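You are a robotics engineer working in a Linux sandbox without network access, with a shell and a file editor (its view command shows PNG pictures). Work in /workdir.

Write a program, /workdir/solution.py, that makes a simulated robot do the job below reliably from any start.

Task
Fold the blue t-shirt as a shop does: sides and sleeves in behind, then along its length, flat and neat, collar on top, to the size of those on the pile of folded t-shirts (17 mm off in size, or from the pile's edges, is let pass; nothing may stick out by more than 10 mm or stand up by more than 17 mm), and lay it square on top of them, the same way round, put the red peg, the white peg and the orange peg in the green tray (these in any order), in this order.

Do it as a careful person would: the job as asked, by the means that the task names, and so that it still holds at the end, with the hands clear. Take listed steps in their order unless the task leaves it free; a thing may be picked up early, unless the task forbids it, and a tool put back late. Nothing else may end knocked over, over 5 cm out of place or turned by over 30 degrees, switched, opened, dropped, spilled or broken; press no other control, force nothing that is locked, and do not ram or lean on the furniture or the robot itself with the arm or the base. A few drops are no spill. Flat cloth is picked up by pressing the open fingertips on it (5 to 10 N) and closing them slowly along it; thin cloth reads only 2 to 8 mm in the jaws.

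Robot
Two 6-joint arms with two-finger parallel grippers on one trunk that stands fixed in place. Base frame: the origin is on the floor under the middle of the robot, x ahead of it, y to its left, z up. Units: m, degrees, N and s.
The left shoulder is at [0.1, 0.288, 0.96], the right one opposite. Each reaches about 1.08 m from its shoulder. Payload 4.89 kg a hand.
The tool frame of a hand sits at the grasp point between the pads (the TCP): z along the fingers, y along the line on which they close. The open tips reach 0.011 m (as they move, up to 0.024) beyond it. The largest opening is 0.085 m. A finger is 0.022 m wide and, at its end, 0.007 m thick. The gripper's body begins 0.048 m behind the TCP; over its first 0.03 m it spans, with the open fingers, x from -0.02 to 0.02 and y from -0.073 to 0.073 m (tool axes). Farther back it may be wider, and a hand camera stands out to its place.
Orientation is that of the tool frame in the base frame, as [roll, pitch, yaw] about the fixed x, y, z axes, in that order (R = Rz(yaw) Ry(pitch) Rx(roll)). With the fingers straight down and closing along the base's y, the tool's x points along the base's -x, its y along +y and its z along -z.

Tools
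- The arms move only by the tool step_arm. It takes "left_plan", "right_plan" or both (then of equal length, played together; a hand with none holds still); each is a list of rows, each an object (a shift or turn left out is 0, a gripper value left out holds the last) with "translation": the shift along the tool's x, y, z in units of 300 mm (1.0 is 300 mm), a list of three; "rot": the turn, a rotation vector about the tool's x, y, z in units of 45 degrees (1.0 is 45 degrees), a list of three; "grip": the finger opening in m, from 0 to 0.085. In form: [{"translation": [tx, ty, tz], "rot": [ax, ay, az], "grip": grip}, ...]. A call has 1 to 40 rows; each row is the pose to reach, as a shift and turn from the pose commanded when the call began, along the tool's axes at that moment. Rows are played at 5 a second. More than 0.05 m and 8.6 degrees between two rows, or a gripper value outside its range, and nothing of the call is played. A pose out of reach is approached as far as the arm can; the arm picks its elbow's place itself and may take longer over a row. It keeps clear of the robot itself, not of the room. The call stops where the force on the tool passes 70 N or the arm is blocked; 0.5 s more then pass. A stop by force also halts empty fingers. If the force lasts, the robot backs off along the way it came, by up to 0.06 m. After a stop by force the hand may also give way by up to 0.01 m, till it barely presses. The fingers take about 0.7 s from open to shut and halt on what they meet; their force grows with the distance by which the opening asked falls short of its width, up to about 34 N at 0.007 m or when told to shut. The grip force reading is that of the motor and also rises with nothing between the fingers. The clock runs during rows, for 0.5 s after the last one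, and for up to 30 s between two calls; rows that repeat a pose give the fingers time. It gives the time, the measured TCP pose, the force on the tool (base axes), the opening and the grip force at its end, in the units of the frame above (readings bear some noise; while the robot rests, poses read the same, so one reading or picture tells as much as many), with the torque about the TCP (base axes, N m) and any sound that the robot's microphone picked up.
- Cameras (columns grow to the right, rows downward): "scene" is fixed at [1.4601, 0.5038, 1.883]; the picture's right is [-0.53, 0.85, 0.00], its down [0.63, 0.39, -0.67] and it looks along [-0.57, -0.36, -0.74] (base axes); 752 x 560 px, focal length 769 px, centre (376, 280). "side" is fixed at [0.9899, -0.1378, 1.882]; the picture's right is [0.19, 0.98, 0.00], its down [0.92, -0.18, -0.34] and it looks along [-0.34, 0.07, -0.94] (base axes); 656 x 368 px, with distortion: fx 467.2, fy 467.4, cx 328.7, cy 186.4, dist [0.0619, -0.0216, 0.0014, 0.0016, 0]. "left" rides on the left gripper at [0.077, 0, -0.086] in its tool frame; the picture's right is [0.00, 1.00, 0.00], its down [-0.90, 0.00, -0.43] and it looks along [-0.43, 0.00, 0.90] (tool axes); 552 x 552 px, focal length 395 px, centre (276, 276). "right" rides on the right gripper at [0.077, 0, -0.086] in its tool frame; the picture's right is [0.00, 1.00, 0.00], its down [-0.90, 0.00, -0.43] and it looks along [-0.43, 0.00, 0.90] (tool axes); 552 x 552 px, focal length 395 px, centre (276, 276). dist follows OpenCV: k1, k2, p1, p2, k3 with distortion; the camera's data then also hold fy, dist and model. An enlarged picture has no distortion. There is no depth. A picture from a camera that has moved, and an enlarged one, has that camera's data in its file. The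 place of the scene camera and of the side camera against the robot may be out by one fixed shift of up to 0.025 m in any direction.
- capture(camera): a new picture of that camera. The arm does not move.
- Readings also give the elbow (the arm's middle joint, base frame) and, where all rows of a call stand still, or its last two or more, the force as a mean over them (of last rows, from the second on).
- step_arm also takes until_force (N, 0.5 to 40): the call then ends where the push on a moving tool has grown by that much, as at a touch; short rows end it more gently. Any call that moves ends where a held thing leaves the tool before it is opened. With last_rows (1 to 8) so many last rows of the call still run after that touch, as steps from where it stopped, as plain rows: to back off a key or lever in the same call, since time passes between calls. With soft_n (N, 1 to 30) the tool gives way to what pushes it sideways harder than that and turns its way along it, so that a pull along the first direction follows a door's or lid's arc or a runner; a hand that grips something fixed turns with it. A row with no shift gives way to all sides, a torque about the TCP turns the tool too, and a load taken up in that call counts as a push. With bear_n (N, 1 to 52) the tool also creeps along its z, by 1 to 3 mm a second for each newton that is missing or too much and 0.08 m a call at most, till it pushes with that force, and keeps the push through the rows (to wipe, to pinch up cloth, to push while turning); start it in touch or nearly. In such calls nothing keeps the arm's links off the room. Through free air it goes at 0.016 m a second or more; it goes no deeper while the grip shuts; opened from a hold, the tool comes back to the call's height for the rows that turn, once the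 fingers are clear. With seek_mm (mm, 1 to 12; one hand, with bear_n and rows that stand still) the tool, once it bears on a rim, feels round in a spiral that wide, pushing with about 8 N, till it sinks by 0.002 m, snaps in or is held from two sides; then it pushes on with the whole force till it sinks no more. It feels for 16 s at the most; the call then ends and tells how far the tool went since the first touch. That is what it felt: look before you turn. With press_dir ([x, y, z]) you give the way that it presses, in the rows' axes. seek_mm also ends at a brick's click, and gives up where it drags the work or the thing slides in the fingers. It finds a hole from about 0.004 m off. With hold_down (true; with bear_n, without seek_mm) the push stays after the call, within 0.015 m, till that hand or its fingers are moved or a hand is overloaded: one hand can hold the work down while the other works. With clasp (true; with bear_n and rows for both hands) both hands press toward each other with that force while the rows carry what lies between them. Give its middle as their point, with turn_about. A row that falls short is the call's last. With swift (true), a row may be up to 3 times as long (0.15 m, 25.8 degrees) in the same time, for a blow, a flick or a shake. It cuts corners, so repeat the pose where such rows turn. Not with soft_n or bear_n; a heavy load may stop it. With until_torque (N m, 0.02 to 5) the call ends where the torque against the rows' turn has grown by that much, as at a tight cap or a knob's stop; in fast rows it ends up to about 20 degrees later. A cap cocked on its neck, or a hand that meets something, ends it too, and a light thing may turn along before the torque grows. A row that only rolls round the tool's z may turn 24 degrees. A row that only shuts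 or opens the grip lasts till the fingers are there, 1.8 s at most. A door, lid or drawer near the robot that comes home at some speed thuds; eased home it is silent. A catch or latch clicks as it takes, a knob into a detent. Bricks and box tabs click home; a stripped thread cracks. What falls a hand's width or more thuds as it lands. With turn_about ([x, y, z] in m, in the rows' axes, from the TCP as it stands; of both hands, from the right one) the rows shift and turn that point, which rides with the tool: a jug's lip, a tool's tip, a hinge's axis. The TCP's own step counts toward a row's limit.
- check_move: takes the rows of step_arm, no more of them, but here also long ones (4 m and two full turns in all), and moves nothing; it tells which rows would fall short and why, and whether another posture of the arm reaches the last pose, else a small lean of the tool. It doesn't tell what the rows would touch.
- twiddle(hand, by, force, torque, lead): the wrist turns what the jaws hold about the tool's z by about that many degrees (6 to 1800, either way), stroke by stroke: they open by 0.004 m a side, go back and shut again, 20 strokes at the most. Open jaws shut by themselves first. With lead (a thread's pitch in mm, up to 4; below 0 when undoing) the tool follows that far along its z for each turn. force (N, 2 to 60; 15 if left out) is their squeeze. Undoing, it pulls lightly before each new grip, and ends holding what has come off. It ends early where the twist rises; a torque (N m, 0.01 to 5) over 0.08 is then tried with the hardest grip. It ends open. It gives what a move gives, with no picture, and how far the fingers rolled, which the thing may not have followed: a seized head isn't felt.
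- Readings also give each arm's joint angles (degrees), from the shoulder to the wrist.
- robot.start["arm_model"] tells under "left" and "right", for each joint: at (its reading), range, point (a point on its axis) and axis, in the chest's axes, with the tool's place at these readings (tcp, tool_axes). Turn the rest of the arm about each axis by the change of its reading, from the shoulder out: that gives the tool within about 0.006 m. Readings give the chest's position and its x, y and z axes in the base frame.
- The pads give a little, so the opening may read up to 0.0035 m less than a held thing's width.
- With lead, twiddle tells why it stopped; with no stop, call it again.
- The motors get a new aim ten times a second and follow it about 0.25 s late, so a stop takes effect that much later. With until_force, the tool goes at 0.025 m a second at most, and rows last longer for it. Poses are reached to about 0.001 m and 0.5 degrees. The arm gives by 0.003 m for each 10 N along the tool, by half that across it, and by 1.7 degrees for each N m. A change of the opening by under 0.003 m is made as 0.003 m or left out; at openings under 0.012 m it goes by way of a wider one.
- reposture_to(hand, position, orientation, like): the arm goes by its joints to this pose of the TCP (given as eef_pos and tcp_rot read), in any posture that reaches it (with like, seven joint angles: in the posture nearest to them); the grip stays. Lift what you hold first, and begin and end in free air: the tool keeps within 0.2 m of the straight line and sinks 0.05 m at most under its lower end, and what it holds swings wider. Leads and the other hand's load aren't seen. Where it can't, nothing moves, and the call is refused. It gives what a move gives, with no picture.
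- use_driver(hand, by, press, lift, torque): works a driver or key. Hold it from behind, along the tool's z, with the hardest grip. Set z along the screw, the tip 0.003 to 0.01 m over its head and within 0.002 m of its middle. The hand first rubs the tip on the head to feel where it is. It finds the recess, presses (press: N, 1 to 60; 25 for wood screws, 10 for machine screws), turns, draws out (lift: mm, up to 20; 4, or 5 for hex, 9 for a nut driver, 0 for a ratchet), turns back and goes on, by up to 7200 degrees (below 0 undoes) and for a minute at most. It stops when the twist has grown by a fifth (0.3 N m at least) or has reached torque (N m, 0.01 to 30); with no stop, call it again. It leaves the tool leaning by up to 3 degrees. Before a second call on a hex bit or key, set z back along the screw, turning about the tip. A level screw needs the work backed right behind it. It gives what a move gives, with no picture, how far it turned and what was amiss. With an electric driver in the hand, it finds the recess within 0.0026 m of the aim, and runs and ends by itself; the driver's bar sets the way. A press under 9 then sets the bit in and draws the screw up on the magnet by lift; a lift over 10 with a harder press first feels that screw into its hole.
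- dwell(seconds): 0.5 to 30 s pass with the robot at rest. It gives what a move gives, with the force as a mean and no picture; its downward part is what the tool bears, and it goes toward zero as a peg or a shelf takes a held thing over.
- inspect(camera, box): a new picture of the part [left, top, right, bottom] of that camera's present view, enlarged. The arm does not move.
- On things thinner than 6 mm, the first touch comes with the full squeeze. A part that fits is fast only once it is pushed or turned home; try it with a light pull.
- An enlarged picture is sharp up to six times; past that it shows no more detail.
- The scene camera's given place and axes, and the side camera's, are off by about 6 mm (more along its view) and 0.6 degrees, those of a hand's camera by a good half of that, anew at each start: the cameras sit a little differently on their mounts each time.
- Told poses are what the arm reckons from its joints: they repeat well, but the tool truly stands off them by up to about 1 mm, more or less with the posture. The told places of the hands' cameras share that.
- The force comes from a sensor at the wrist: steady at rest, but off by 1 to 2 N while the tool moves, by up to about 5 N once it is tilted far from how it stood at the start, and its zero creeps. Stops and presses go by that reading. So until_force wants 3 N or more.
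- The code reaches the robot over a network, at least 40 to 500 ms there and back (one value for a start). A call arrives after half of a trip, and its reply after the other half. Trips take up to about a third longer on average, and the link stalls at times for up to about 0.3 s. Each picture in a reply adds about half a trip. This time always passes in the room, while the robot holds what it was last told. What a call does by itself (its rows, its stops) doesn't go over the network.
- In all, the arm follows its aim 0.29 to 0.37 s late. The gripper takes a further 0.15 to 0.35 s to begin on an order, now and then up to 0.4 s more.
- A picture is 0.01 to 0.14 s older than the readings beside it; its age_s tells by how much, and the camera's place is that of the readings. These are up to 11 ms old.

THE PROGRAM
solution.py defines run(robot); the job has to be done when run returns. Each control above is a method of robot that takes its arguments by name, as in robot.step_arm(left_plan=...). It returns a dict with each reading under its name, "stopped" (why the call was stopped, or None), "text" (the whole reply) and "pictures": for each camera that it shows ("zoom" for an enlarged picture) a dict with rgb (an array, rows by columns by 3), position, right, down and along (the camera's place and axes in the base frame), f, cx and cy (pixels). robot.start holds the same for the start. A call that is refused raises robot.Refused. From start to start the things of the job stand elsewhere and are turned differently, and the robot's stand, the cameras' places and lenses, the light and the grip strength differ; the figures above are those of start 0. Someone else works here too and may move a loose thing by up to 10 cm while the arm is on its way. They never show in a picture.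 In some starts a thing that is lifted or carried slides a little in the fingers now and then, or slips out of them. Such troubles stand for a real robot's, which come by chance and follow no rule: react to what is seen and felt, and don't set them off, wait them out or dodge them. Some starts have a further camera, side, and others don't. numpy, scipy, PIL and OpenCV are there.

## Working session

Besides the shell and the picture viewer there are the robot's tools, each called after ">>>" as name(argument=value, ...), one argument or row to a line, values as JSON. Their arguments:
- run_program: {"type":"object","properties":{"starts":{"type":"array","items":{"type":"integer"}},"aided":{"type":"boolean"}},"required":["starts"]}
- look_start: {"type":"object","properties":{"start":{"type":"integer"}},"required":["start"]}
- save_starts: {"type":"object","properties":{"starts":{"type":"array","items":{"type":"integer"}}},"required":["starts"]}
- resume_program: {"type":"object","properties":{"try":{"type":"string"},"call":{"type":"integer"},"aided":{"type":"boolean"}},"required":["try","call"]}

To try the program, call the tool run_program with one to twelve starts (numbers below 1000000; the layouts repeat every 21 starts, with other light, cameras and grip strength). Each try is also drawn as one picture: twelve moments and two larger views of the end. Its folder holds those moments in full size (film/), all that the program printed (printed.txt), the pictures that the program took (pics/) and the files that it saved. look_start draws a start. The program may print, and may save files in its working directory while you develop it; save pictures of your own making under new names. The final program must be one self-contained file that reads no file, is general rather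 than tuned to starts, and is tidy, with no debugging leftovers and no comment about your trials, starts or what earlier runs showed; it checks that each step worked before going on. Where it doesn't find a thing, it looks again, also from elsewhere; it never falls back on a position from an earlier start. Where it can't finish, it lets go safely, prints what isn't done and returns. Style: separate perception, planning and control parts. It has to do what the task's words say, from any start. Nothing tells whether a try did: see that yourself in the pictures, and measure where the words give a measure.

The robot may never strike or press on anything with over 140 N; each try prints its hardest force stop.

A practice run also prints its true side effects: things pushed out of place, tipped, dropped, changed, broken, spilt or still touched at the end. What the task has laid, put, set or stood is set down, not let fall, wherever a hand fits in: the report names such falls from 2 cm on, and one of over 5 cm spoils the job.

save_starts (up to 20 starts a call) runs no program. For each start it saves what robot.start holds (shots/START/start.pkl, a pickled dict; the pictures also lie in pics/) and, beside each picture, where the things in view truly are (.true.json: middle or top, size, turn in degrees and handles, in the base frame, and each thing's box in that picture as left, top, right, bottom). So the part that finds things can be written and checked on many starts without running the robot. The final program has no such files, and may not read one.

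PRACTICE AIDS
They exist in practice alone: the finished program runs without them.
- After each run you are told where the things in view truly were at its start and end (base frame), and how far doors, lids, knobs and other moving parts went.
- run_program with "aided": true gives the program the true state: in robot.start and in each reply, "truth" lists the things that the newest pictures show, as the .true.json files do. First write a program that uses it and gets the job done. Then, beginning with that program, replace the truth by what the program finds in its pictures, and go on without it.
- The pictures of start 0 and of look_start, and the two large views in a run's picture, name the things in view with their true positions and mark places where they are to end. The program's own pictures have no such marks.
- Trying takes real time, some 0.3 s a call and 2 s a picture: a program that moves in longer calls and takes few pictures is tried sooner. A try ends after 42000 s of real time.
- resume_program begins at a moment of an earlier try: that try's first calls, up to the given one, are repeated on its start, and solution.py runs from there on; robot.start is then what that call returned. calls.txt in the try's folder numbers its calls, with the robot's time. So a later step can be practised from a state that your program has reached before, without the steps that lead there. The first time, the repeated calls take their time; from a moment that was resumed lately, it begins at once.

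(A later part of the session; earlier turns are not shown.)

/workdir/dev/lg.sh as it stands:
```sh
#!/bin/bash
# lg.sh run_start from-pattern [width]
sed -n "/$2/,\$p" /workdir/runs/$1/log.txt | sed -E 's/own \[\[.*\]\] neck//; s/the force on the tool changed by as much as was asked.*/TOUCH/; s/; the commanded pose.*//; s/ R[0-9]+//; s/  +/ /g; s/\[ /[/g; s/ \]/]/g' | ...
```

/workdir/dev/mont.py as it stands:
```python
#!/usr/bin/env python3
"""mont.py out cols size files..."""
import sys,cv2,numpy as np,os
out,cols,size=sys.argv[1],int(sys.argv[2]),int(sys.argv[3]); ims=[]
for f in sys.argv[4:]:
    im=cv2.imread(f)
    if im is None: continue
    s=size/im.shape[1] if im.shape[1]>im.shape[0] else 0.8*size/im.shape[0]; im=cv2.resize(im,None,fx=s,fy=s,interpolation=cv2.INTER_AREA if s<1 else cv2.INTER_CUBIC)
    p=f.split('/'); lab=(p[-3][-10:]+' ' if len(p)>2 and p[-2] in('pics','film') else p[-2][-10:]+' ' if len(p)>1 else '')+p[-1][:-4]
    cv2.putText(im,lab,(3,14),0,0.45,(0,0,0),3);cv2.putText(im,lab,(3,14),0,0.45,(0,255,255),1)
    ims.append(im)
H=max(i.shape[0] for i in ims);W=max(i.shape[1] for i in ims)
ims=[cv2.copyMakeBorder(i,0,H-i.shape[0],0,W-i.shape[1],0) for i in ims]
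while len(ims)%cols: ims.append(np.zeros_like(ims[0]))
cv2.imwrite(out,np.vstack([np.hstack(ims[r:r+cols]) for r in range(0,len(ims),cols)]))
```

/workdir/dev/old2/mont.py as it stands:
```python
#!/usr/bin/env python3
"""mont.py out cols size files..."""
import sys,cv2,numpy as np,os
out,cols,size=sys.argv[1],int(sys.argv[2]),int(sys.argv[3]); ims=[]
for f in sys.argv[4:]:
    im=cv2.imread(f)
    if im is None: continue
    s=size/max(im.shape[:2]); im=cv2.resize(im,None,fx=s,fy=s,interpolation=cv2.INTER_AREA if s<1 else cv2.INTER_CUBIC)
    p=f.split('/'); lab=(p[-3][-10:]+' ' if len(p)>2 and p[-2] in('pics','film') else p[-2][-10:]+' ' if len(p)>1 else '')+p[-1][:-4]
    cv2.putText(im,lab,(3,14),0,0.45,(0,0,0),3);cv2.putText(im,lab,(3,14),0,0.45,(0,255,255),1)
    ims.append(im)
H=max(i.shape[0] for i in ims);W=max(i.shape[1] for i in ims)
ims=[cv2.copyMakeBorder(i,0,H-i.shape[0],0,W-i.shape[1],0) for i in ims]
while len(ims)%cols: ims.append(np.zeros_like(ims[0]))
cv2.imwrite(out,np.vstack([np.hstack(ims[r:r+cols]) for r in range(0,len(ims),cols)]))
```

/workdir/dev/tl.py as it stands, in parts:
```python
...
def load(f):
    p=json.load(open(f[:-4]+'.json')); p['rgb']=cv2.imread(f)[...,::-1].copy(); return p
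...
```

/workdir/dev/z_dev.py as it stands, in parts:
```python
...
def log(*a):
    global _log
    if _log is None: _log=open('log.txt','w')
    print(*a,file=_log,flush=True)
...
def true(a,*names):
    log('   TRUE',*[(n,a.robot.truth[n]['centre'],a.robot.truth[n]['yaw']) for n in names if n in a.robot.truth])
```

View /workdir/tmp/a.png

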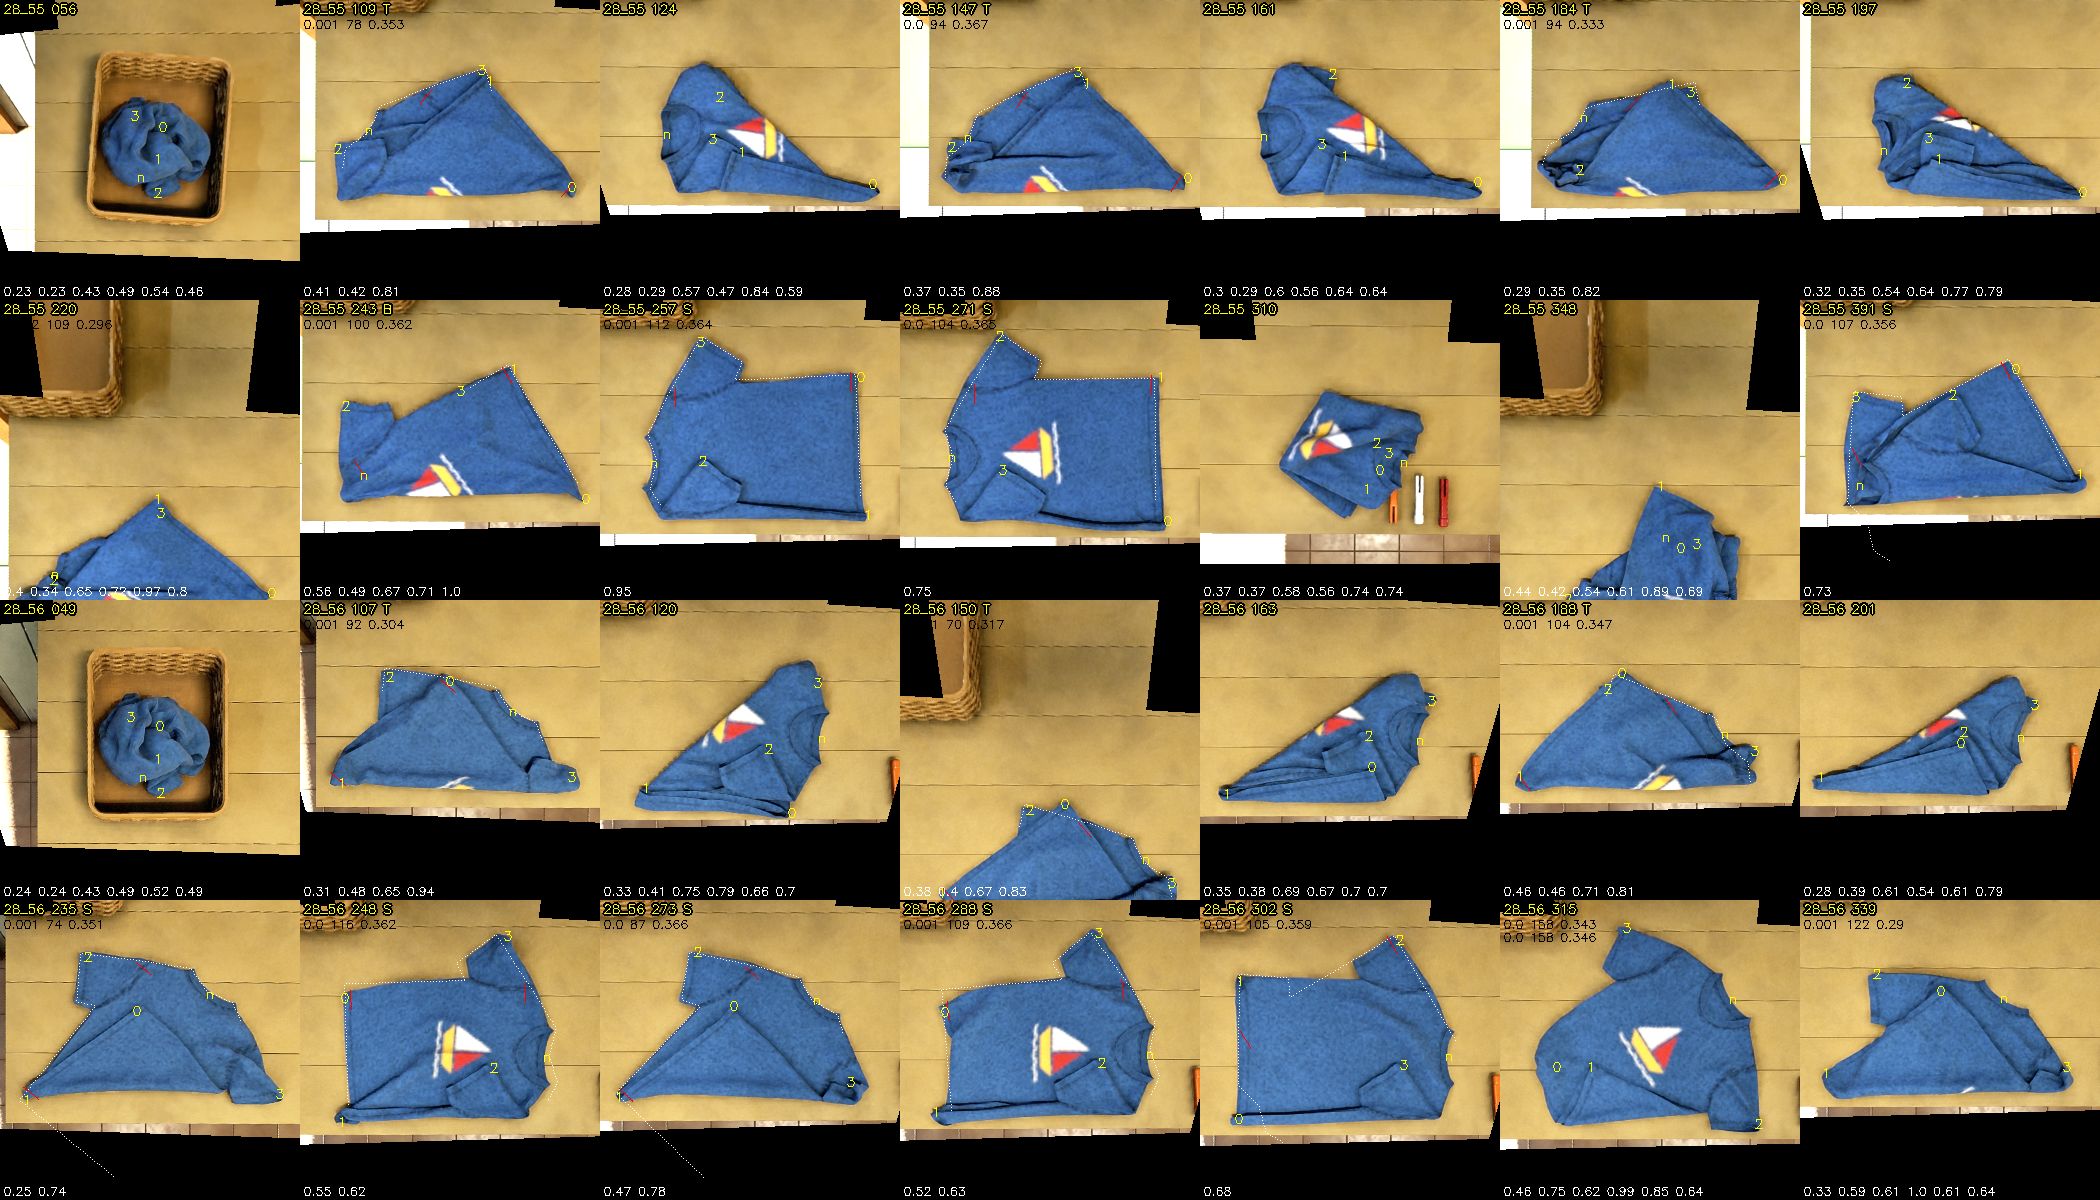

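```bash
cd /workdir && cat dev/tl.py | head -60; files=""; for s in 42 43 45 46 47 51 53 54 59 61; do files="$files $(ls runs/028_start$s/*state.png | tail -n +2)"; done; echo $files | wc -w; python dev/t_state.py 7 $files
```

```text
import sys,json,time,glob,os
for _f in sorted(glob.glob('/workdir/src/[a-c]*.py')): exec(compile(open(_f).read(),_f,'exec'))
np.set_printoptions(precision=3,suppress=True,linewidth=200)
def load(f):
    p=json.load(open(f[:-4]+'.json')); p['rgb']=cv2.imread(f)[...,::-1].copy(); return p
def show(plan,lines=(),label='',pts=()):
    o=plan.rgb.astype('f4'); o=np.clip(255*(o/max(1,np.percentile(o.max(-1),90))*0.85)**0.85,0,255).astype('u1')[...,::-1].copy()
    o[~plan.seen]//=2
    for L,c in lines:
        for p in L:
            r,cc=(p-plan.corner)/plan.step; cv2.circle(o,(int(round(cc)),int(round(r))),0,c,-1)
    for p in pts:
        r,cc=(np.array(p[:2])-plan.corner)/plan.step; cv2.drawMarker(o,(int(round(cc)),int(round(r))),(0,0,255),0,7,1)
    o=o[::-1,::-1].copy(); cv2.putText(o,label,(3,13),0,0.42,(0,0,0),3);cv2.putText(o,label,(3,13),0,0.42,(0,255,255),1); return o
def tile(out,ims,cols):
    H=max(i.shape[0] for i in ims);W=max(i.shape[1] for i in ims)
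    ims=[cv2.copyMakeBorder(i,0,H-i.shape[0],0,W-i.shape[1],0) for i in ims]
    while len(ims)%cols: ims.append(np.zeros_like(ims[0]))
    cv2.imwrite(out,np.vstack([np.hstack(ims[r:r+cols]) for r in range(0,len(ims),cols)]))
37
```

View /workdir/tmp/a.png

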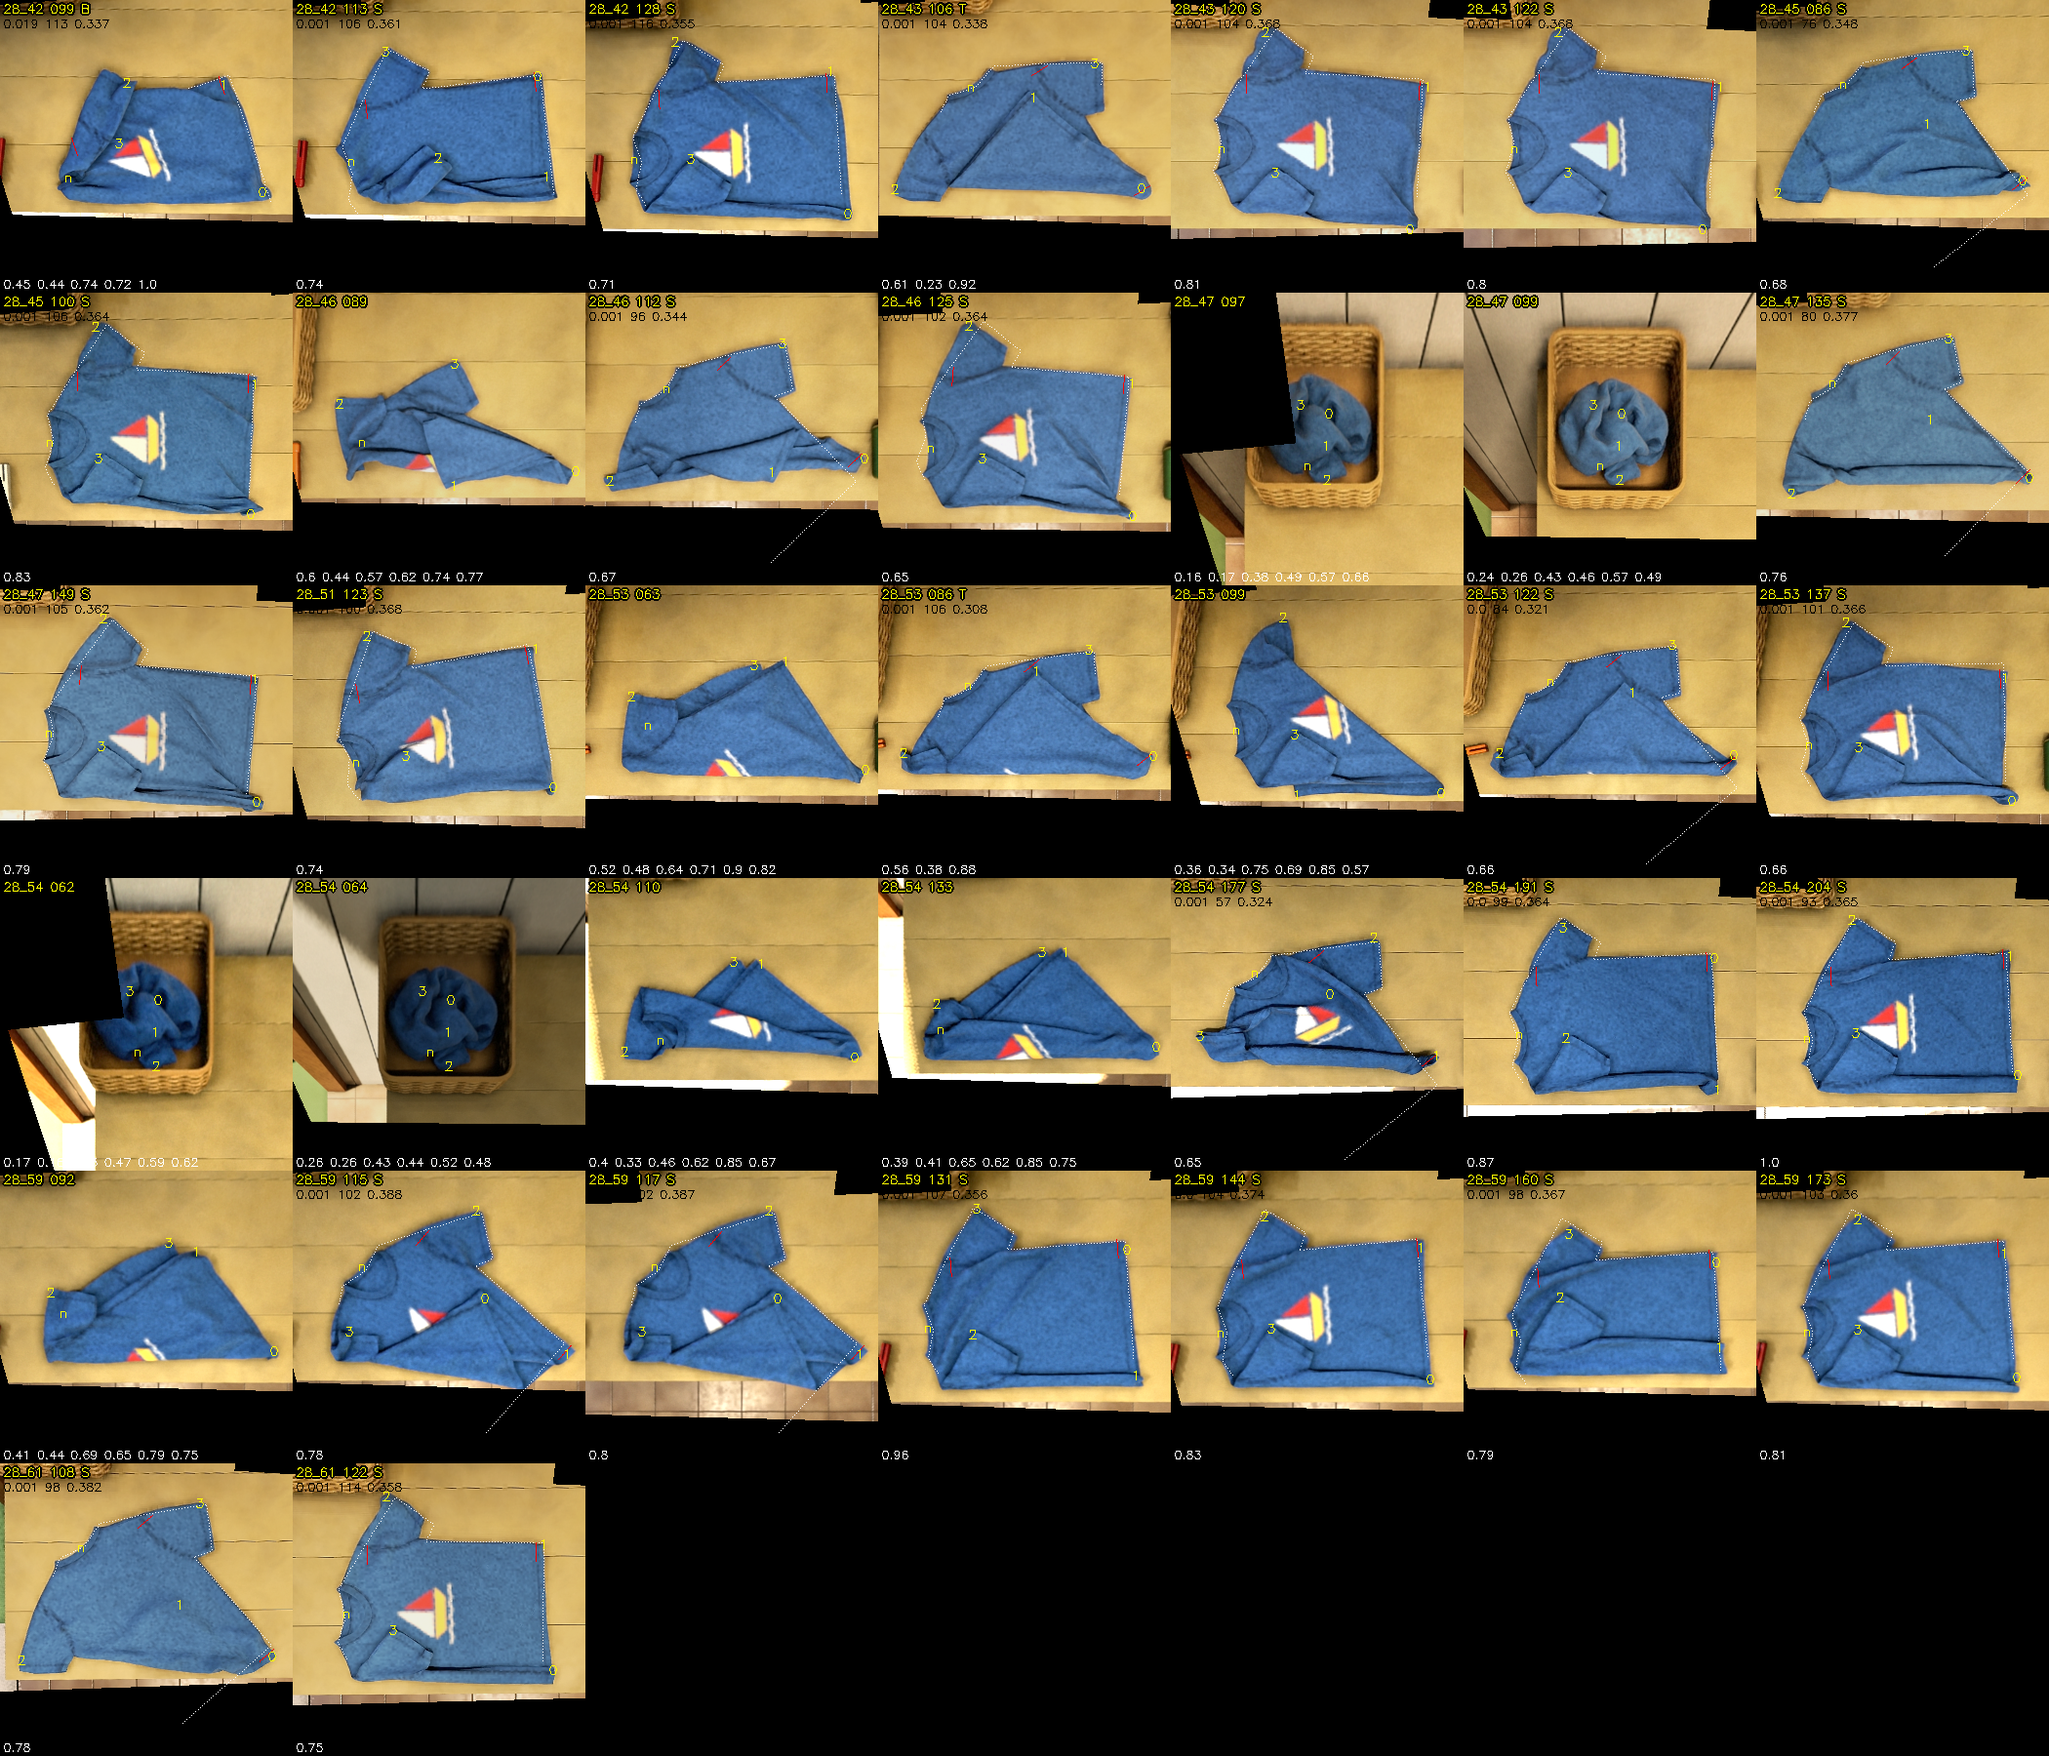

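```bash
cd /workdir && cat > dev/t_side.py <<'E'
import re,sys,glob
for d in sorted(glob.glob(sys.argv[1])):
    L=open(d+'/log.txt').read().split('\n')
    last=None
    for i,l in enumerate(L):
        m=re.match(r'#(\d+) PIC \w+ (state)',l)
        if m: last=m.group(1)
        if re.match(r'#\d+ PIC scene sidehang',l):
            ws=[re.findall(r' w([\d.]+)',x) for x in L[i-5:i] if x.startswith('#')]
            print(d[-2:],last,ws,[x for x in L[i-3:i] if 'span' in x])
E
python dev/t_side.py "runs/028_*" | cut -c1-170; dev/lg.sh 028_start56 "^#248 " 170 | head -32
```

```text
42 99 [['0.0408'], ['0.0051', '0.0048'], ['0.0029', '0.0045'], ['0.0029', '0.004']] ['   span 0.3695003393579819']
42 113 [['0.04'], ['0.004', '0.004'], ['0.0035', '0.0035'], ['0.0035', '0.0035']] ['   span 0.3897175989416019']
42 128 [['0.04', '0.0408'], ['0.0035', '0.004'], ['0.0035', '0.0035'], ['0.0035', '0.0035']] ['   span 0.4059772479839282']
43 106 [['0.0403'], ['0.0041', '0.0041'], ['0.0035', '0.0035'], ['0.0035', '0.0035']] ['   span 0.38494183631222845']
43 122 [['0.04', '0.0409'], ['0.0049', '0.0049'], ['0.0041', '0.0043'], ['0.0041', '0.0043']] ['   span 0.407620782953867']
45 86 [['0.0404'], ['0.004', '0.0032'], ['0.0036', '0.0029'], ['0.0036', '0.0029']] ['   span 0.388515715970106']
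45 100 [['0.0408', '0.04'], ['0.004', '0.0036'], ['0.0036', '0.0036'], ['0.0036', '0.0036']] ['   span 0.39960346854470735']
46 112 [['0.0403', '0.0408'], ['0.0045', '0.0032'], ['0.004', '0.0032'], ['0.004', '0.0032']] ['   span 0.3731152373900133']
46 125 [['0.0403'], ['0.0035', '0.0048'], ['0.0035', '0.0045'], ['0.0035', '0.0045']] ['   span 0.4007825083343823']
47 135 [['0.0404'], ['0.004', '0.0036'], ['0.0036', '0.0036'], ['0.0036', '0.0036']] ['   span 0.3902051657579011']
47 149 [['0.0408', '0.0404'], ['0.004', '0.0048'], ['0.0036', '0.0044'], ['0.0036', '0.0044']] ['   span 0.40804354183195063']
51 123 [['0.0403'], ['0.0041', '0.0043'], ['0.0036', '0.0041'], ['0.0036', '0.0041']] ['   span 0.38704518295511503']
53 86 [['0.041', '0.0402'], ['0.0043', '0.0035'], ['0.0039', '0.0035'], ['0.0039', '0.0035']] ['   span 0.35159676129987927']
53 122 [['0.0406'], ['0.0039', '0.0027'], ['0.0039', '0.0023'], ['0.0039', '0.0023']] ['   span 0.3823367122815471']
53 137 [['0.0398', '0.0406'], ['0.0031', '0.0039'], ['0.0031', '0.0039'], ['0.0031', '0.0039']] ['   span 0.39603886314114695']
54 177 [['0.0405', '0.0407'], ['0.0053', '0.0032'], ['0.0048', '0.0023'], ['0.0048', '0.0023']] ['   span 0.37604921288249327']
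54 191 [['0.0407', '0.0407'], ['0.0039', '0.0037'], ['0.0039', '0.0032'], ['0.0039', '0.0032']] ['   span 0.39096275552026044']
54 204 [['0.0405', '0.0407'], ['0.0037', '0.0037'], ['0.0037', '0.0037'], ['0.0037', '0.0037']] ['   span 0.39516708183415356']
55 109 [['0.04'], ['0.0032', '0.004'], ['0.0032', '0.0035'], ['0.0032', '0.0035']] ['   span 0.37467006351700893']
55 147 [['0.0403', '0.0403'], ['0.004', '0.0045'], ['0.0035', '0.0045'], ['0.0035', '0.0045']] ['   span 0.3877013508904355']
55 184 [['0.0403', '0.0403'], ['0.0045', '0.0032'], ['0.004', '0.0029'], ['0.004', '0.0029']] ['   span 0.3441991711697973']
55 243 [['0.0408'], ['0.004', '0.0032'], ['0.0035', '0.0029'], ['0.0035', '0.0029']] ['   span 0.37428433429656666']
55 257 [['0.04', '0.04'], ['0.004', '0.0029'], ['0.004', '0.0029'], ['0.004', '0.0029']] ['   span 0.3811931411021634']
55 271 [['0.04', '0.04'], ['0.004', '0.0035'], ['0.004', '0.0032'], ['0.004', '0.0032']] ['   span 0.3965181533358959']
55 391 [['0.0403', '0.04'], ['0.004', '0.0032'], ['0.0035', '0.0032'], ['0.0035', '0.0032']] ['   span 0.37814438092988406']
56 107 [['0.0403', '0.0409'], ['0.0041', '0.0035'], ['0.0041', '0.0035'], ['0.0041', '0.0035']] ['   span 0.3324218502231546']
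56 150 [['0.0409', '0.0403'], ['0.0023', '0.0043'], ['0.0023', '0.0041'], ['0.0023', '0.0041']] ['   span 0.3377143658891476']
56 188 [['0.04', '0.04'], ['0.0035', '0.0043'], ['0.0035', '0.0041'], ['0.0035', '0.0041']] ['   span 0.3596056181351854']
56 235 [['0.0403', '0.0403'], ['0.0035', '0.0032'], ['0.0035', '0.0032'], ['0.0035', '0.0032']] ['   span 0.3812108108287238']
56 273 [['0.0403'], ['0.0032', '0.0041'], ['0.0032', '0.0041'], ['0.0032', '0.0035']] ['   span 0.3912456497973055']
56 288 [['0.0403'], ['0.0041', '0.0041'], ['0.0035', '0.0041'], ['0.0035', '0.0041']] ['   span 0.39529373637177884']
56 302 [['0.04', '0.0409'], ['0.0035', '0.0029'], ['0.0035', '0.0029'], ['0.0035', '0.0029']] ['   span 0.3885910260808455']
59 117 [['0.0405'], ['0.0032', '0.0036'], ['0.0032', '0.0036'], ['0.0032', '0.0036']] ['   span 0.39297013357296284']
59 131 [['0.0399', '0.0405'], ['0.0041', '0.0032'], ['0.0041', '0.0032'], ['0.0041', '0.0032']] ['   span 0.3810297295860366']
59 144 [['0.0399', '0.0405'], ['0.0041', '0.0041'], ['0.0036', '0.0041'], ['0.0036', '0.0041']] ['   span 0.40422304723410457']
59 160 [['0.0408', '0.0405'], ['0.0053', '0.0032'], ['0.0048', '0.0032'], ['0.0044', '0.0032']] ['   span 0.3853657220034145']
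59 173 [['0.0408', '0.0405'], ['0.0032', '0.0036'], ['0.0032', '0.0032'], ['0.0032', '0.0032']] ['   span 0.39262258276298573']
61 108 [['0.0405'], ['0.004', '0.0029'], ['0.0035', '0.0024'], ['0.0035', '0.0024']] ['   span 0.39636645888232225']
61 122 [['0.04', '0.04'], ['0.0035', '0.004'], ['0.0035', '0.0035'], ['0.0035', '0.0035']] ['   span 0.40622869096588987']
#248 PIC right state [0.735, -0.278, 0.742] top 0.77
 fit [0.64 0.096] -61.1 1 0.54
 fit [0.736 -0.301] 91.3 -1 0.63
 side 0.001 120 0.364
 fit [0.6 0.082] -55.5 1 0.71
 fit [0.729 -0.286] 83.7 -1 0.97
 side 0.001 120 0.366
 fit [0.662 0.113] -65.0 1 0.84
 fit [0.741 -0.302] 93.8 -1 0.97
 side 0.001 120 0.36
#249 t521+4.2 6r | r [0.957 -0.195 0.806] [-38 3 -3] F[-1.1 0.9 0.6] w0.0403 
#250 t524+3.3 3r | r [0.957 -0.195 0.748] [-38 3 -3] F[-1. 0.6 0.5] w0.04 
#251 t525+1.1 1r | r [0.957 -0.195 0.746] [-38 4 -3] F[-1.2 0.8 3.7] w0.0403 
#252 t526+1.2 1r | r [0.957 -0.195 0.746] [-38 4 -3] F[-1.1 0.5 4.9] w0.0403 
#253 t528+1.2 1r | r [0.957 -0.195 0.746] [-38 3 -3] F[-1.4 0.7 6.3] w0.0403 
#254 t530+2.6 1r | r [0.957 -0.195 0.748] [-38 3 -3] F[-2.3 0.2 7.7] w0.0041 
#255 t532+2.2 6r | r [0.923 -0.157 1.038] [17 41 12] F[0.2 -0.1 -1.1] w0.0041 
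#256 t534+1.1 1r 
#257 t537+3.2 11r | r [0.719 -0.002 1.369] [33 59 38] F[0.8 0. -0.3] w0.0041 
#258 t539+2.6 8r | l [0.673 0.164 0.95] [-75 15 -54] F[0.8 -1.3 -2.] w0.0853 
#259 PIC left hang [0.733, 0.083, 1.157] top 1.389
#260 t542+2.6 5r | l [0.569 0.08 0.95] [-28 50 -25] F[0.7 -1.8 -1.1] w0.0853 
#261 PIC left hang [0.727, 0.08, 1.156] top 1.39
 lowest (array([0.661, -0.001, 0.867]), array([0.008, -0.009]))
#262 t544+2.6 2r | l [0.606 0.038 0.879] [-35 57 -40] F[1. -2.1 -1.3] w0.0505 
#263 t546+2.0 5r | l [0.68 -0.013 0.878] [-35 57 -40] F[0.7 -1.6 -1.4] w0.0505 
#264 t552+5.9 1r | l [0.68 -0.013 0.878] [-35 57 -40] F[0.9 -1.6 -1.4] w0.0032 
#265 t555+2.8 9r | l [0.799 0.167 1.141] [-19 49 -16] F[0.4 -2.1 -1.] w0.0032 | r [0.8 -0.287 1.138] [10 50 10] F[-0.3 1.1 -0.2] w0.0041 
#266 t557+1.8 17r | l [0.798 0.179 1.141] [-19 49 -16] F[-0.2 -2.8 -1.] w0.0032 | r [0.8 -0.299 1.138] [10 50 9] F[-0.6 1.6 0.] w0.0041 stopped in row 5 (right hand): TOU
 span 0.47702055953071
#267 PIC scene dhang [0.811, -0.191, 0.935] top 1.167
#268 t560+2.9 6r | l [0.953 0.175 1.061] [-15 43 -12] F[-0.3 -1.9 -1.2] w0.0032 | r [0.953 -0.295 1.06] [8 45 6] F[-0.4 1.4 -0.6] w0.0041 
```

```bash
cd /workdir && for s in 42 43 45 46 47 51 53 54 59 61; do f=$(ls runs/028_start$s/v*_the_pile.json | tail -1); python - "$f" <<'E'
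import json,sys
d=json.load(open(sys.argv[1]))
print(sys.argv[1][9:])
for t in d['all']:
    if 'shirt' in t['name']: print('  ',{k:v for k,v in t.items() if k not in('box','own_corners')})
E
done | cut -c1-330
```

```text
start42/v243_the_pile.json
   {'name': 'blue t-shirt', 'centre': [1.011, -0.418, 0.794], 'corners': [[1.067, -0.536, 0.79], [1.132, -0.357, 0.792], [0.941, -0.31, 0.797], [0.894, -0.48, 0.791]], 'top_z': 0.814, 'lies_open': 0.28, 'neck': [1.13, -0.445, 0.783]}
   {'name': 'folded red t-shirt', 'centre': [1.021, -0.421, 0.771], 'size': [0.189, 0.229, 0.021], 'yaw': -107.0, 'tilt': 0, 'foot_top_z': [0.761, 0.782]}
   {'name': 'folded white t-shirt', 'centre': [1.02, -0.417, 0.75], 'size': [0.189, 0.229, 0.021], 'yaw': -110.0, 'tilt': 0, 'foot_top_z': [0.738, 0.762]}
start43/v233_the_pile.json
   {'name': 'blue t-shirt', 'centre': [0.936, -0.625, 0.795], 'corners': [[0.864, -0.736, 0.804], [1.066, -0.686, 0.805], [1.015, -0.509, 0.803], [0.817, -0.573, 0.794]], 'top_z': 0.817, 'lies_open': 0.28, 'neck': [1.047, -0.583, 0.783]}
   {'name': 'folded red t-shirt', 'centre': [0.947, -0.624, 0.771], 'size': [0.189, 0.229, 0.021], 'yaw': -76.0, 'tilt': 0, 'foot_top_z': [0.761, 0.782]}
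   {'name': 'folded white t-shirt', 'centre': [0.946, -0.616, 0.75], 'size': [0.189, 0.229, 0.021], 'yaw': -79.0, 'tilt': 0, 'foot_top_z': [0.738, 0.762]}
start45/v200_the_pile.json
   {'name': 'blue t-shirt', 'centre': [0.968, -0.408, 0.794], 'corners': [[0.936, -0.544, 0.791], [1.119, -0.416, 0.792], [1.005, -0.276, 0.788], [0.839, -0.39, 0.805]], 'top_z': 0.813, 'lies_open': 0.3, 'neck': [1.071, -0.34, 0.782]}
   {'name': 'folded red t-shirt', 'centre': [0.979, -0.409, 0.771], 'size': [0.189, 0.229, 0.021], 'yaw': -58.0, 'tilt': 0, 'foot_top_z': [0.761, 0.782]}
   {'name': 'folded white t-shirt', 'centre': [0.972, -0.419, 0.75], 'size': [0.189, 0.229, 0.021], 'yaw': -59.0, 'tilt': 0, 'foot_top_z': [0.738, 0.762]}
start46/v225_the_pile.json
   {'name': 'blue t-shirt', 'centre': [0.937, -0.067, 0.793], 'corners': [[0.887, -0.19, 0.788], [1.073, -0.109, 0.802], [1.0, 0.051, 0.805], [0.814, -0.031, 0.795]], 'top_z': 0.816, 'lies_open': 0.28, 'neck': [1.038, -0.013, 0.786]}
   {'name': 'folded red t-shirt', 'centre': [0.948, -0.064, 0.771], 'size': [0.189, 0.229, 0.021], 'yaw': -68.0, 'tilt': 0, 'foot_top_z': [0.761, 0.782]}
   {'name': 'folded white t-shirt', 'centre': [0.947, -0.063, 0.75], 'size': [0.189, 0.229, 0.021], 'yaw': -71.0, 'tilt': 0, 'foot_top_z': [0.738, 0.762]}
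start47/v240_the_pile.json
   {'name': 'blue t-shirt', 'centre': [0.918, -0.599, 0.794], 'corners': [[1.011, -0.701, 0.803], [1.047, -0.542, 0.783], [0.839, -0.496, 0.801], [0.799, -0.659, 0.796]], 'top_z': 0.812, 'lies_open': 0.28, 'neck': [1.034, -0.636, 0.783]}
   {'name': 'folded red t-shirt', 'centre': [0.934, -0.608, 0.771], 'size': [0.189, 0.229, 0.021], 'yaw': -103.0, 'tilt': 0, 'foot_top_z': [0.761, 0.782]}
   {'name': 'folded white t-shirt', 'centre': [0.933, -0.607, 0.75], 'size': [0.189, 0.229, 0.021], 'yaw': -106.0, 'tilt': 0, 'foot_top_z': [0.738, 0.762]}
start51/v218_the_pile.json
   {'name': 'blue t-shirt', 'centre': [0.902, -0.408, 0.794], 'corners': [[0.973, -0.52, 0.8], [1.026, -0.342, 0.807], [0.824, -0.301, 0.799], [0.787, -0.464, 0.789]], 'top_z': 0.821, 'lies_open': 0.27, 'neck': [1.015, -0.427, 0.783]}
   {'name': 'folded red t-shirt', 'centre': [0.918, -0.415, 0.771], 'size': [0.189, 0.229, 0.021], 'yaw': -104.0, 'tilt': 0, 'foot_top_z': [0.761, 0.782]}
   {'name': 'folded white t-shirt', 'centre': [0.917, -0.413, 0.75], 'size': [0.189, 0.229, 0.021], 'yaw': -107.0, 'tilt': 0, 'foot_top_z': [0.738, 0.762]}
start53/v226_the_pile.json
   {'name': 'blue t-shirt', 'centre': [0.952, -0.197, 0.794], 'corners': [[0.918, -0.324, 0.792], [1.09, -0.212, 0.802], [0.99, -0.065, 0.791], [0.827, -0.18, 0.802]], 'top_z': 0.817, 'lies_open': 0.29, 'neck': [1.044, -0.123, 0.783]}
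   {'name': 'folded red t-shirt', 'centre': [0.964, -0.192, 0.771], 'size': [0.189, 0.229, 0.021], 'yaw': -61.0, 'tilt': 0, 'foot_top_z': [0.761, 0.782]}
   {'name': 'folded white t-shirt', 'centre': [0.96, -0.194, 0.75], 'size': [0.189, 0.229, 0.021], 'yaw': -63.0, 'tilt': 0, 'foot_top_z': [0.738, 0.762]}
start54/v303_the_pile.json
   {'name': 'blue t-shirt', 'centre': [0.877, -0.605, 0.793], 'corners': [[0.773, -0.696, 0.796], [1.001, -0.689, 0.79], [0.973, -0.515, 0.801], [0.771, -0.524, 0.8]], 'top_z': 0.814, 'lies_open': 0.29, 'neck': [1.008, -0.609, 0.782]}
   {'name': 'folded red t-shirt', 'centre': [0.891, -0.608, 0.771], 'size': [0.189, 0.229, 0.021], 'yaw': -88.0, 'tilt': 0, 'foot_top_z': [0.761, 0.782]}
   {'name': 'folded white t-shirt', 'centre': [0.89, -0.605, 0.75], 'size': [0.189, 0.229, 0.021], 'yaw': -90.0, 'tilt': 0, 'foot_top_z': [0.738, 0.762]}
start59/v277_the_pile.json
   {'name': 'blue t-shirt', 'centre': [0.992, -0.522, 0.794], 'corners': [[0.886, -0.614, 0.801], [1.111, -0.618, 0.796], [1.095, -0.429, 0.794], [0.889, -0.438, 0.788]], 'top_z': 0.816, 'lies_open': 0.3, 'neck': [1.123, -0.536, 0.776]}
   {'name': 'folded red t-shirt', 'centre': [1.003, -0.523, 0.771], 'size': [0.189, 0.229, 0.021], 'yaw': -91.0, 'tilt': 0, 'foot_top_z': [0.761, 0.782]}
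   {'name': 'folded white t-shirt', 'centre': [1.003, -0.525, 0.75], 'size': [0.189, 0.229, 0.021], 'yaw': -95.0, 'tilt': 0, 'foot_top_z': [0.738, 0.762]}
start61/v218_the_pile.json
   {'name': 'blue t-shirt', 'centre': [0.919, -0.687, 0.794], 'corners': [[0.978, -0.818, 0.795], [1.049, -0.652, 0.8], [0.864, -0.574, 0.797], [0.794, -0.728, 0.788]], 'top_z': 0.814, 'lies_open': 0.26, 'neck': [1.016, -0.74, 0.783]}
   {'name': 'folded red t-shirt', 'centre': [0.936, -0.699, 0.771], 'size': [0.189, 0.229, 0.021], 'yaw': -114.0, 'tilt': 0, 'foot_top_z': [0.761, 0.782]}
   {'name': 'folded white t-shirt', 'centre': [0.935, -0.693, 0.75], 'size': [0.189, 0.229, 0.021], 'yaw': -117.0, 'tilt': 0, 'foot_top_z': [0.738, 0.762]}
```

```bash
cd /workdir && python dev/mont.py tmp/a.png 4 500 runs/028_start*/z*_on.png
```

```text
(no output)
```

View /workdir/tmp/a.png

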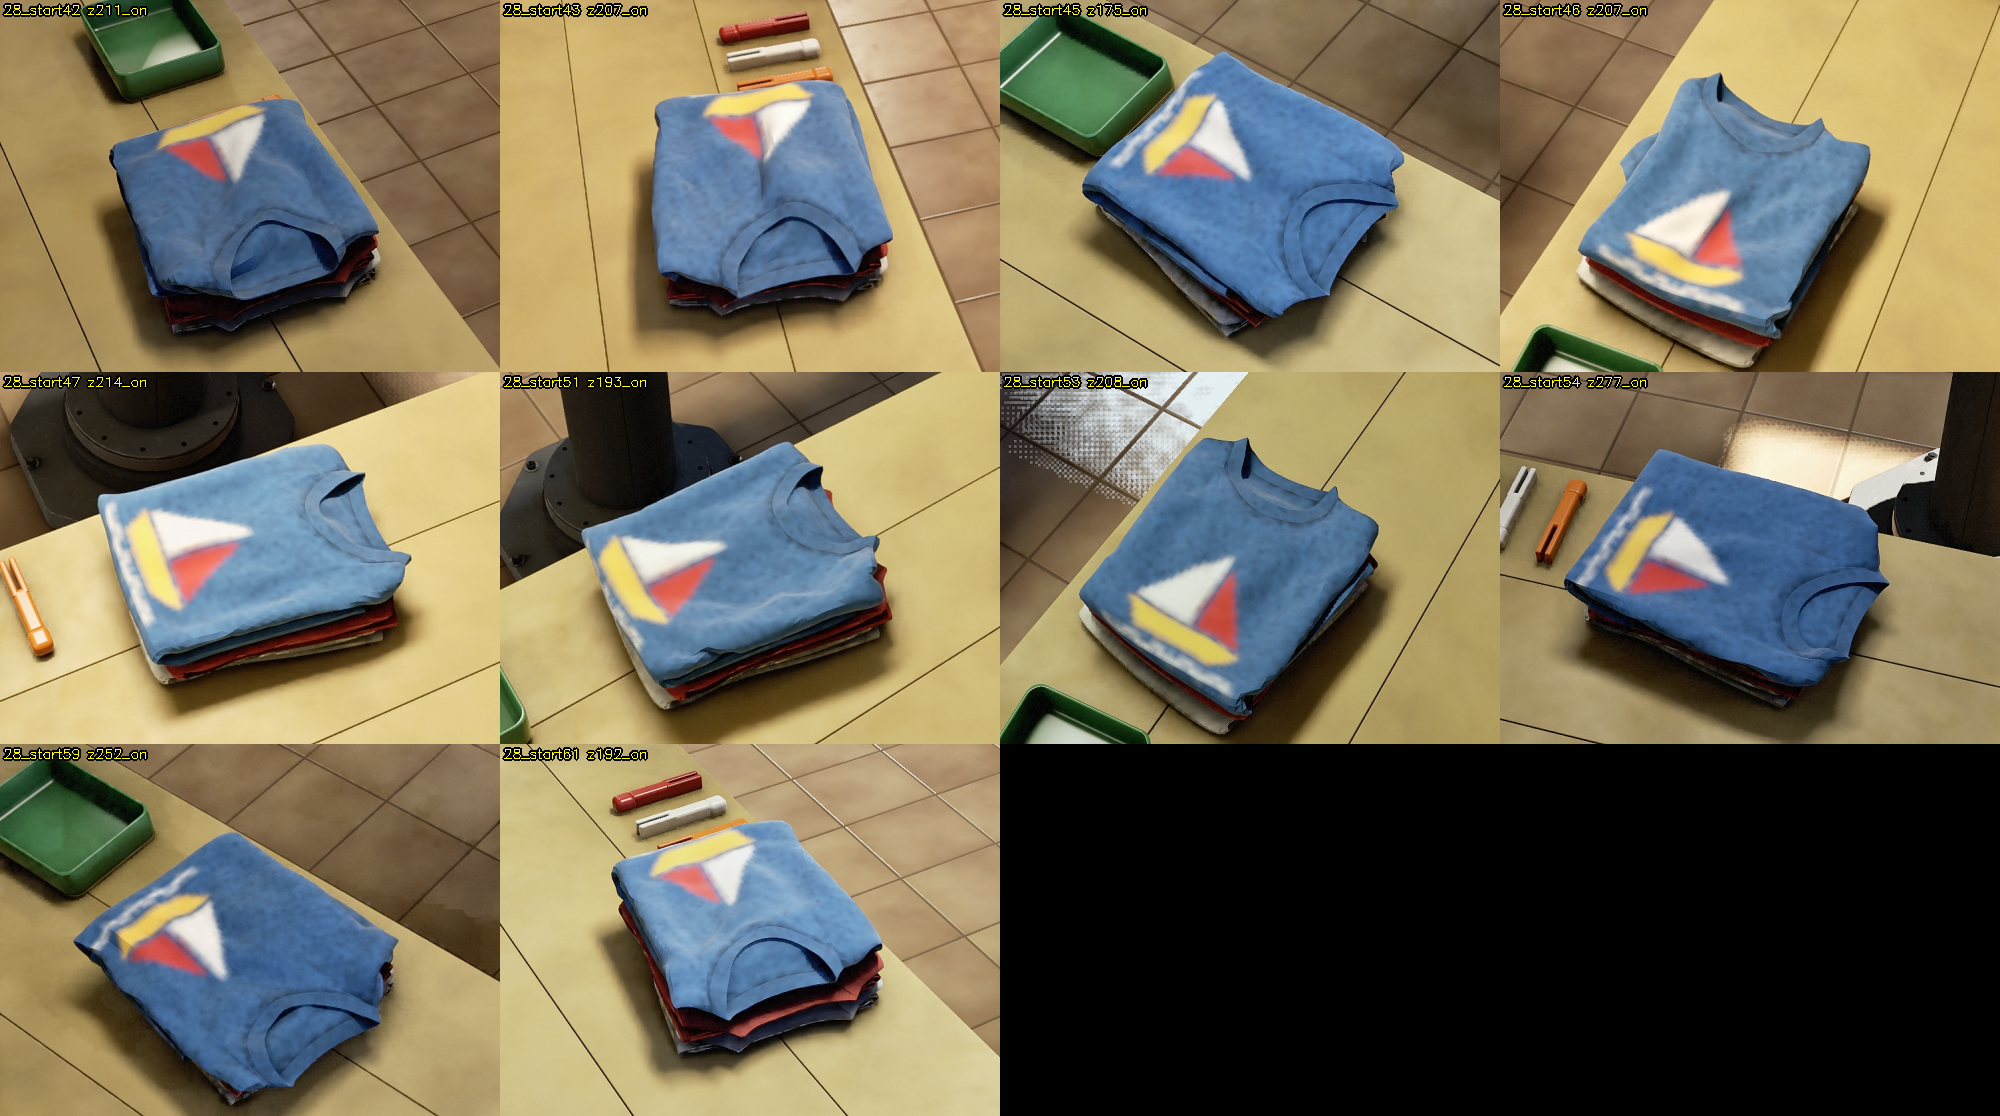

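```bash
cd /workdir && cat > dev/t_truth.py <<'E'
"""t_truth.py 'runs/028_*' : the true shirt in the frame of the red slab at the end"""
import json,sys,glob,numpy as np
np.set_printoptions(precision=0,suppress=True,linewidth=200)
for d in sorted(glob.glob(sys.argv[1])):
    fs=sorted(glob.glob(d+'/v*_the_pile.json')+glob.glob(d+'/v*_pile.json')+glob.glob(d+'/v*_end.json'))
    T={}
    for f in fs:
        for t in json.load(open(f)).get('all') or []: T[t['name']]=t
    if 'blue t-shirt' not in T or 'folded red t-shirt' not in T: continue
    b,r,w=T['blue t-shirt'],T['folded red t-shirt'],T['folded white t-shirt']
    a=np.radians(r['yaw']-90); dn=np.array([np.cos(a),np.sin(a)]); ac=np.array([-dn[1],dn[0]])
    L=lambda p:1000*np.array([(np.array(p[:2])-r['centre'][:2])@ac,(np.array(p[:2])-r['centre'][:2])@dn])
    c=sorted([L(p) for p in b['corners']],key=lambda p:(p[1]>0,p[0]))
    if abs(L(b['centre'])).max()>100: continue
    print(d[5:],'corners',*c,'neck',L(b['neck']),'centre',L(b['centre']),'top',round(1000*(b['top_z']-0.782)),'mid',round(1000*(b['centre'][2]-0.782)),'white',L(w['centre']),w['yaw']-r['yaw'],b['lies_open'])
E
python dev/t_truth.py "runs/028_*"; python - <<'E'
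import json,glob
f=sorted(glob.glob('/workdir/shots/*/pics/*scene.true.json'))[:3]
for x in f:
    for t in json.load(open(x)):
        if 'folded' in t['name']: print(t)
E
```

```text
028_start42 corners [-94. -87.] [ 97. -78.] [-83. 109.] [ 94. 104.] neck [  -9. -111.] centre [ 0. 10.] top 32 mid 12 white [-4.  2.] -3.0 0.28
028_start43 corners [-95. -94.] [  89. -100.] [-81. 114.] [ 89. 108.] neck [ -16. -107.] centre [-2. 11.] top 35 mid 13 white [-8. -1.] -3.0 0.28
028_start45 corners [-99. -93.] [  80. -115.] [-90. 109.] [ 92. 108.] neck [ -10. -115.] centre [-7.  9.] top 31 mid 12 white [ 5. 11.] -1.0 0.3
028_start46 corners [-87. -91.] [ 89. -99.] [-81. 112.] [ 94. 104.] neck [ -14. -103.] centre [-1. 11.] top 34 mid 11 white [-1.  1.] -3.0 0.28
028_start47 corners [-90. -95.] [ 73. -96.] [-88. 118.] [ 80. 120.] neck [   5. -104.] centre [-5. 18.] top 30 mid 12 white [-1.  1.] -3.0 0.28
028_start51 corners [-97. -87.] [ 89. -79.] [-88. 119.] [ 79. 115.] neck [-12. -97.] centre [-3. 17.] top 39 mid 12 white [-2.  1.] -3.0 0.27
028_start53 corners [-98. -84.] [  79. -101.] [-77. 114.] [ 93. 104.] neck [ -22. -103.] centre [-1. 13.] top 35 mid 12 white [-0.  4.] -2.0 0.29
028_start54 corners [-90. -85.] [  85. -107.] [-88. 117.] [ 84. 121.] neck [   5. -117.] centre [-3. 14.] top 32 mid 11 white [-3.  1.] -2.0 0.29
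028_start59 corners [-96. -90.] [  93. -110.] [-83. 115.] [ 93. 115.] neck [  11. -120.] centre [-1. 11.] top 34 mid 12 white [ 2. -0.] -4.0 0.3
028_start61 corners [-89. -84.] [ 92. -87.] [-85. 117.] [ 84. 118.] neck [  5. -90.] centre [-4. 20.] top 32 mid 12 white [-5.  3.] -3.0 0.26Traceback (most recent call last):
  File "<stdin>", line 5, in <module>
TypeError: string indices must be integers, not 'str'
```

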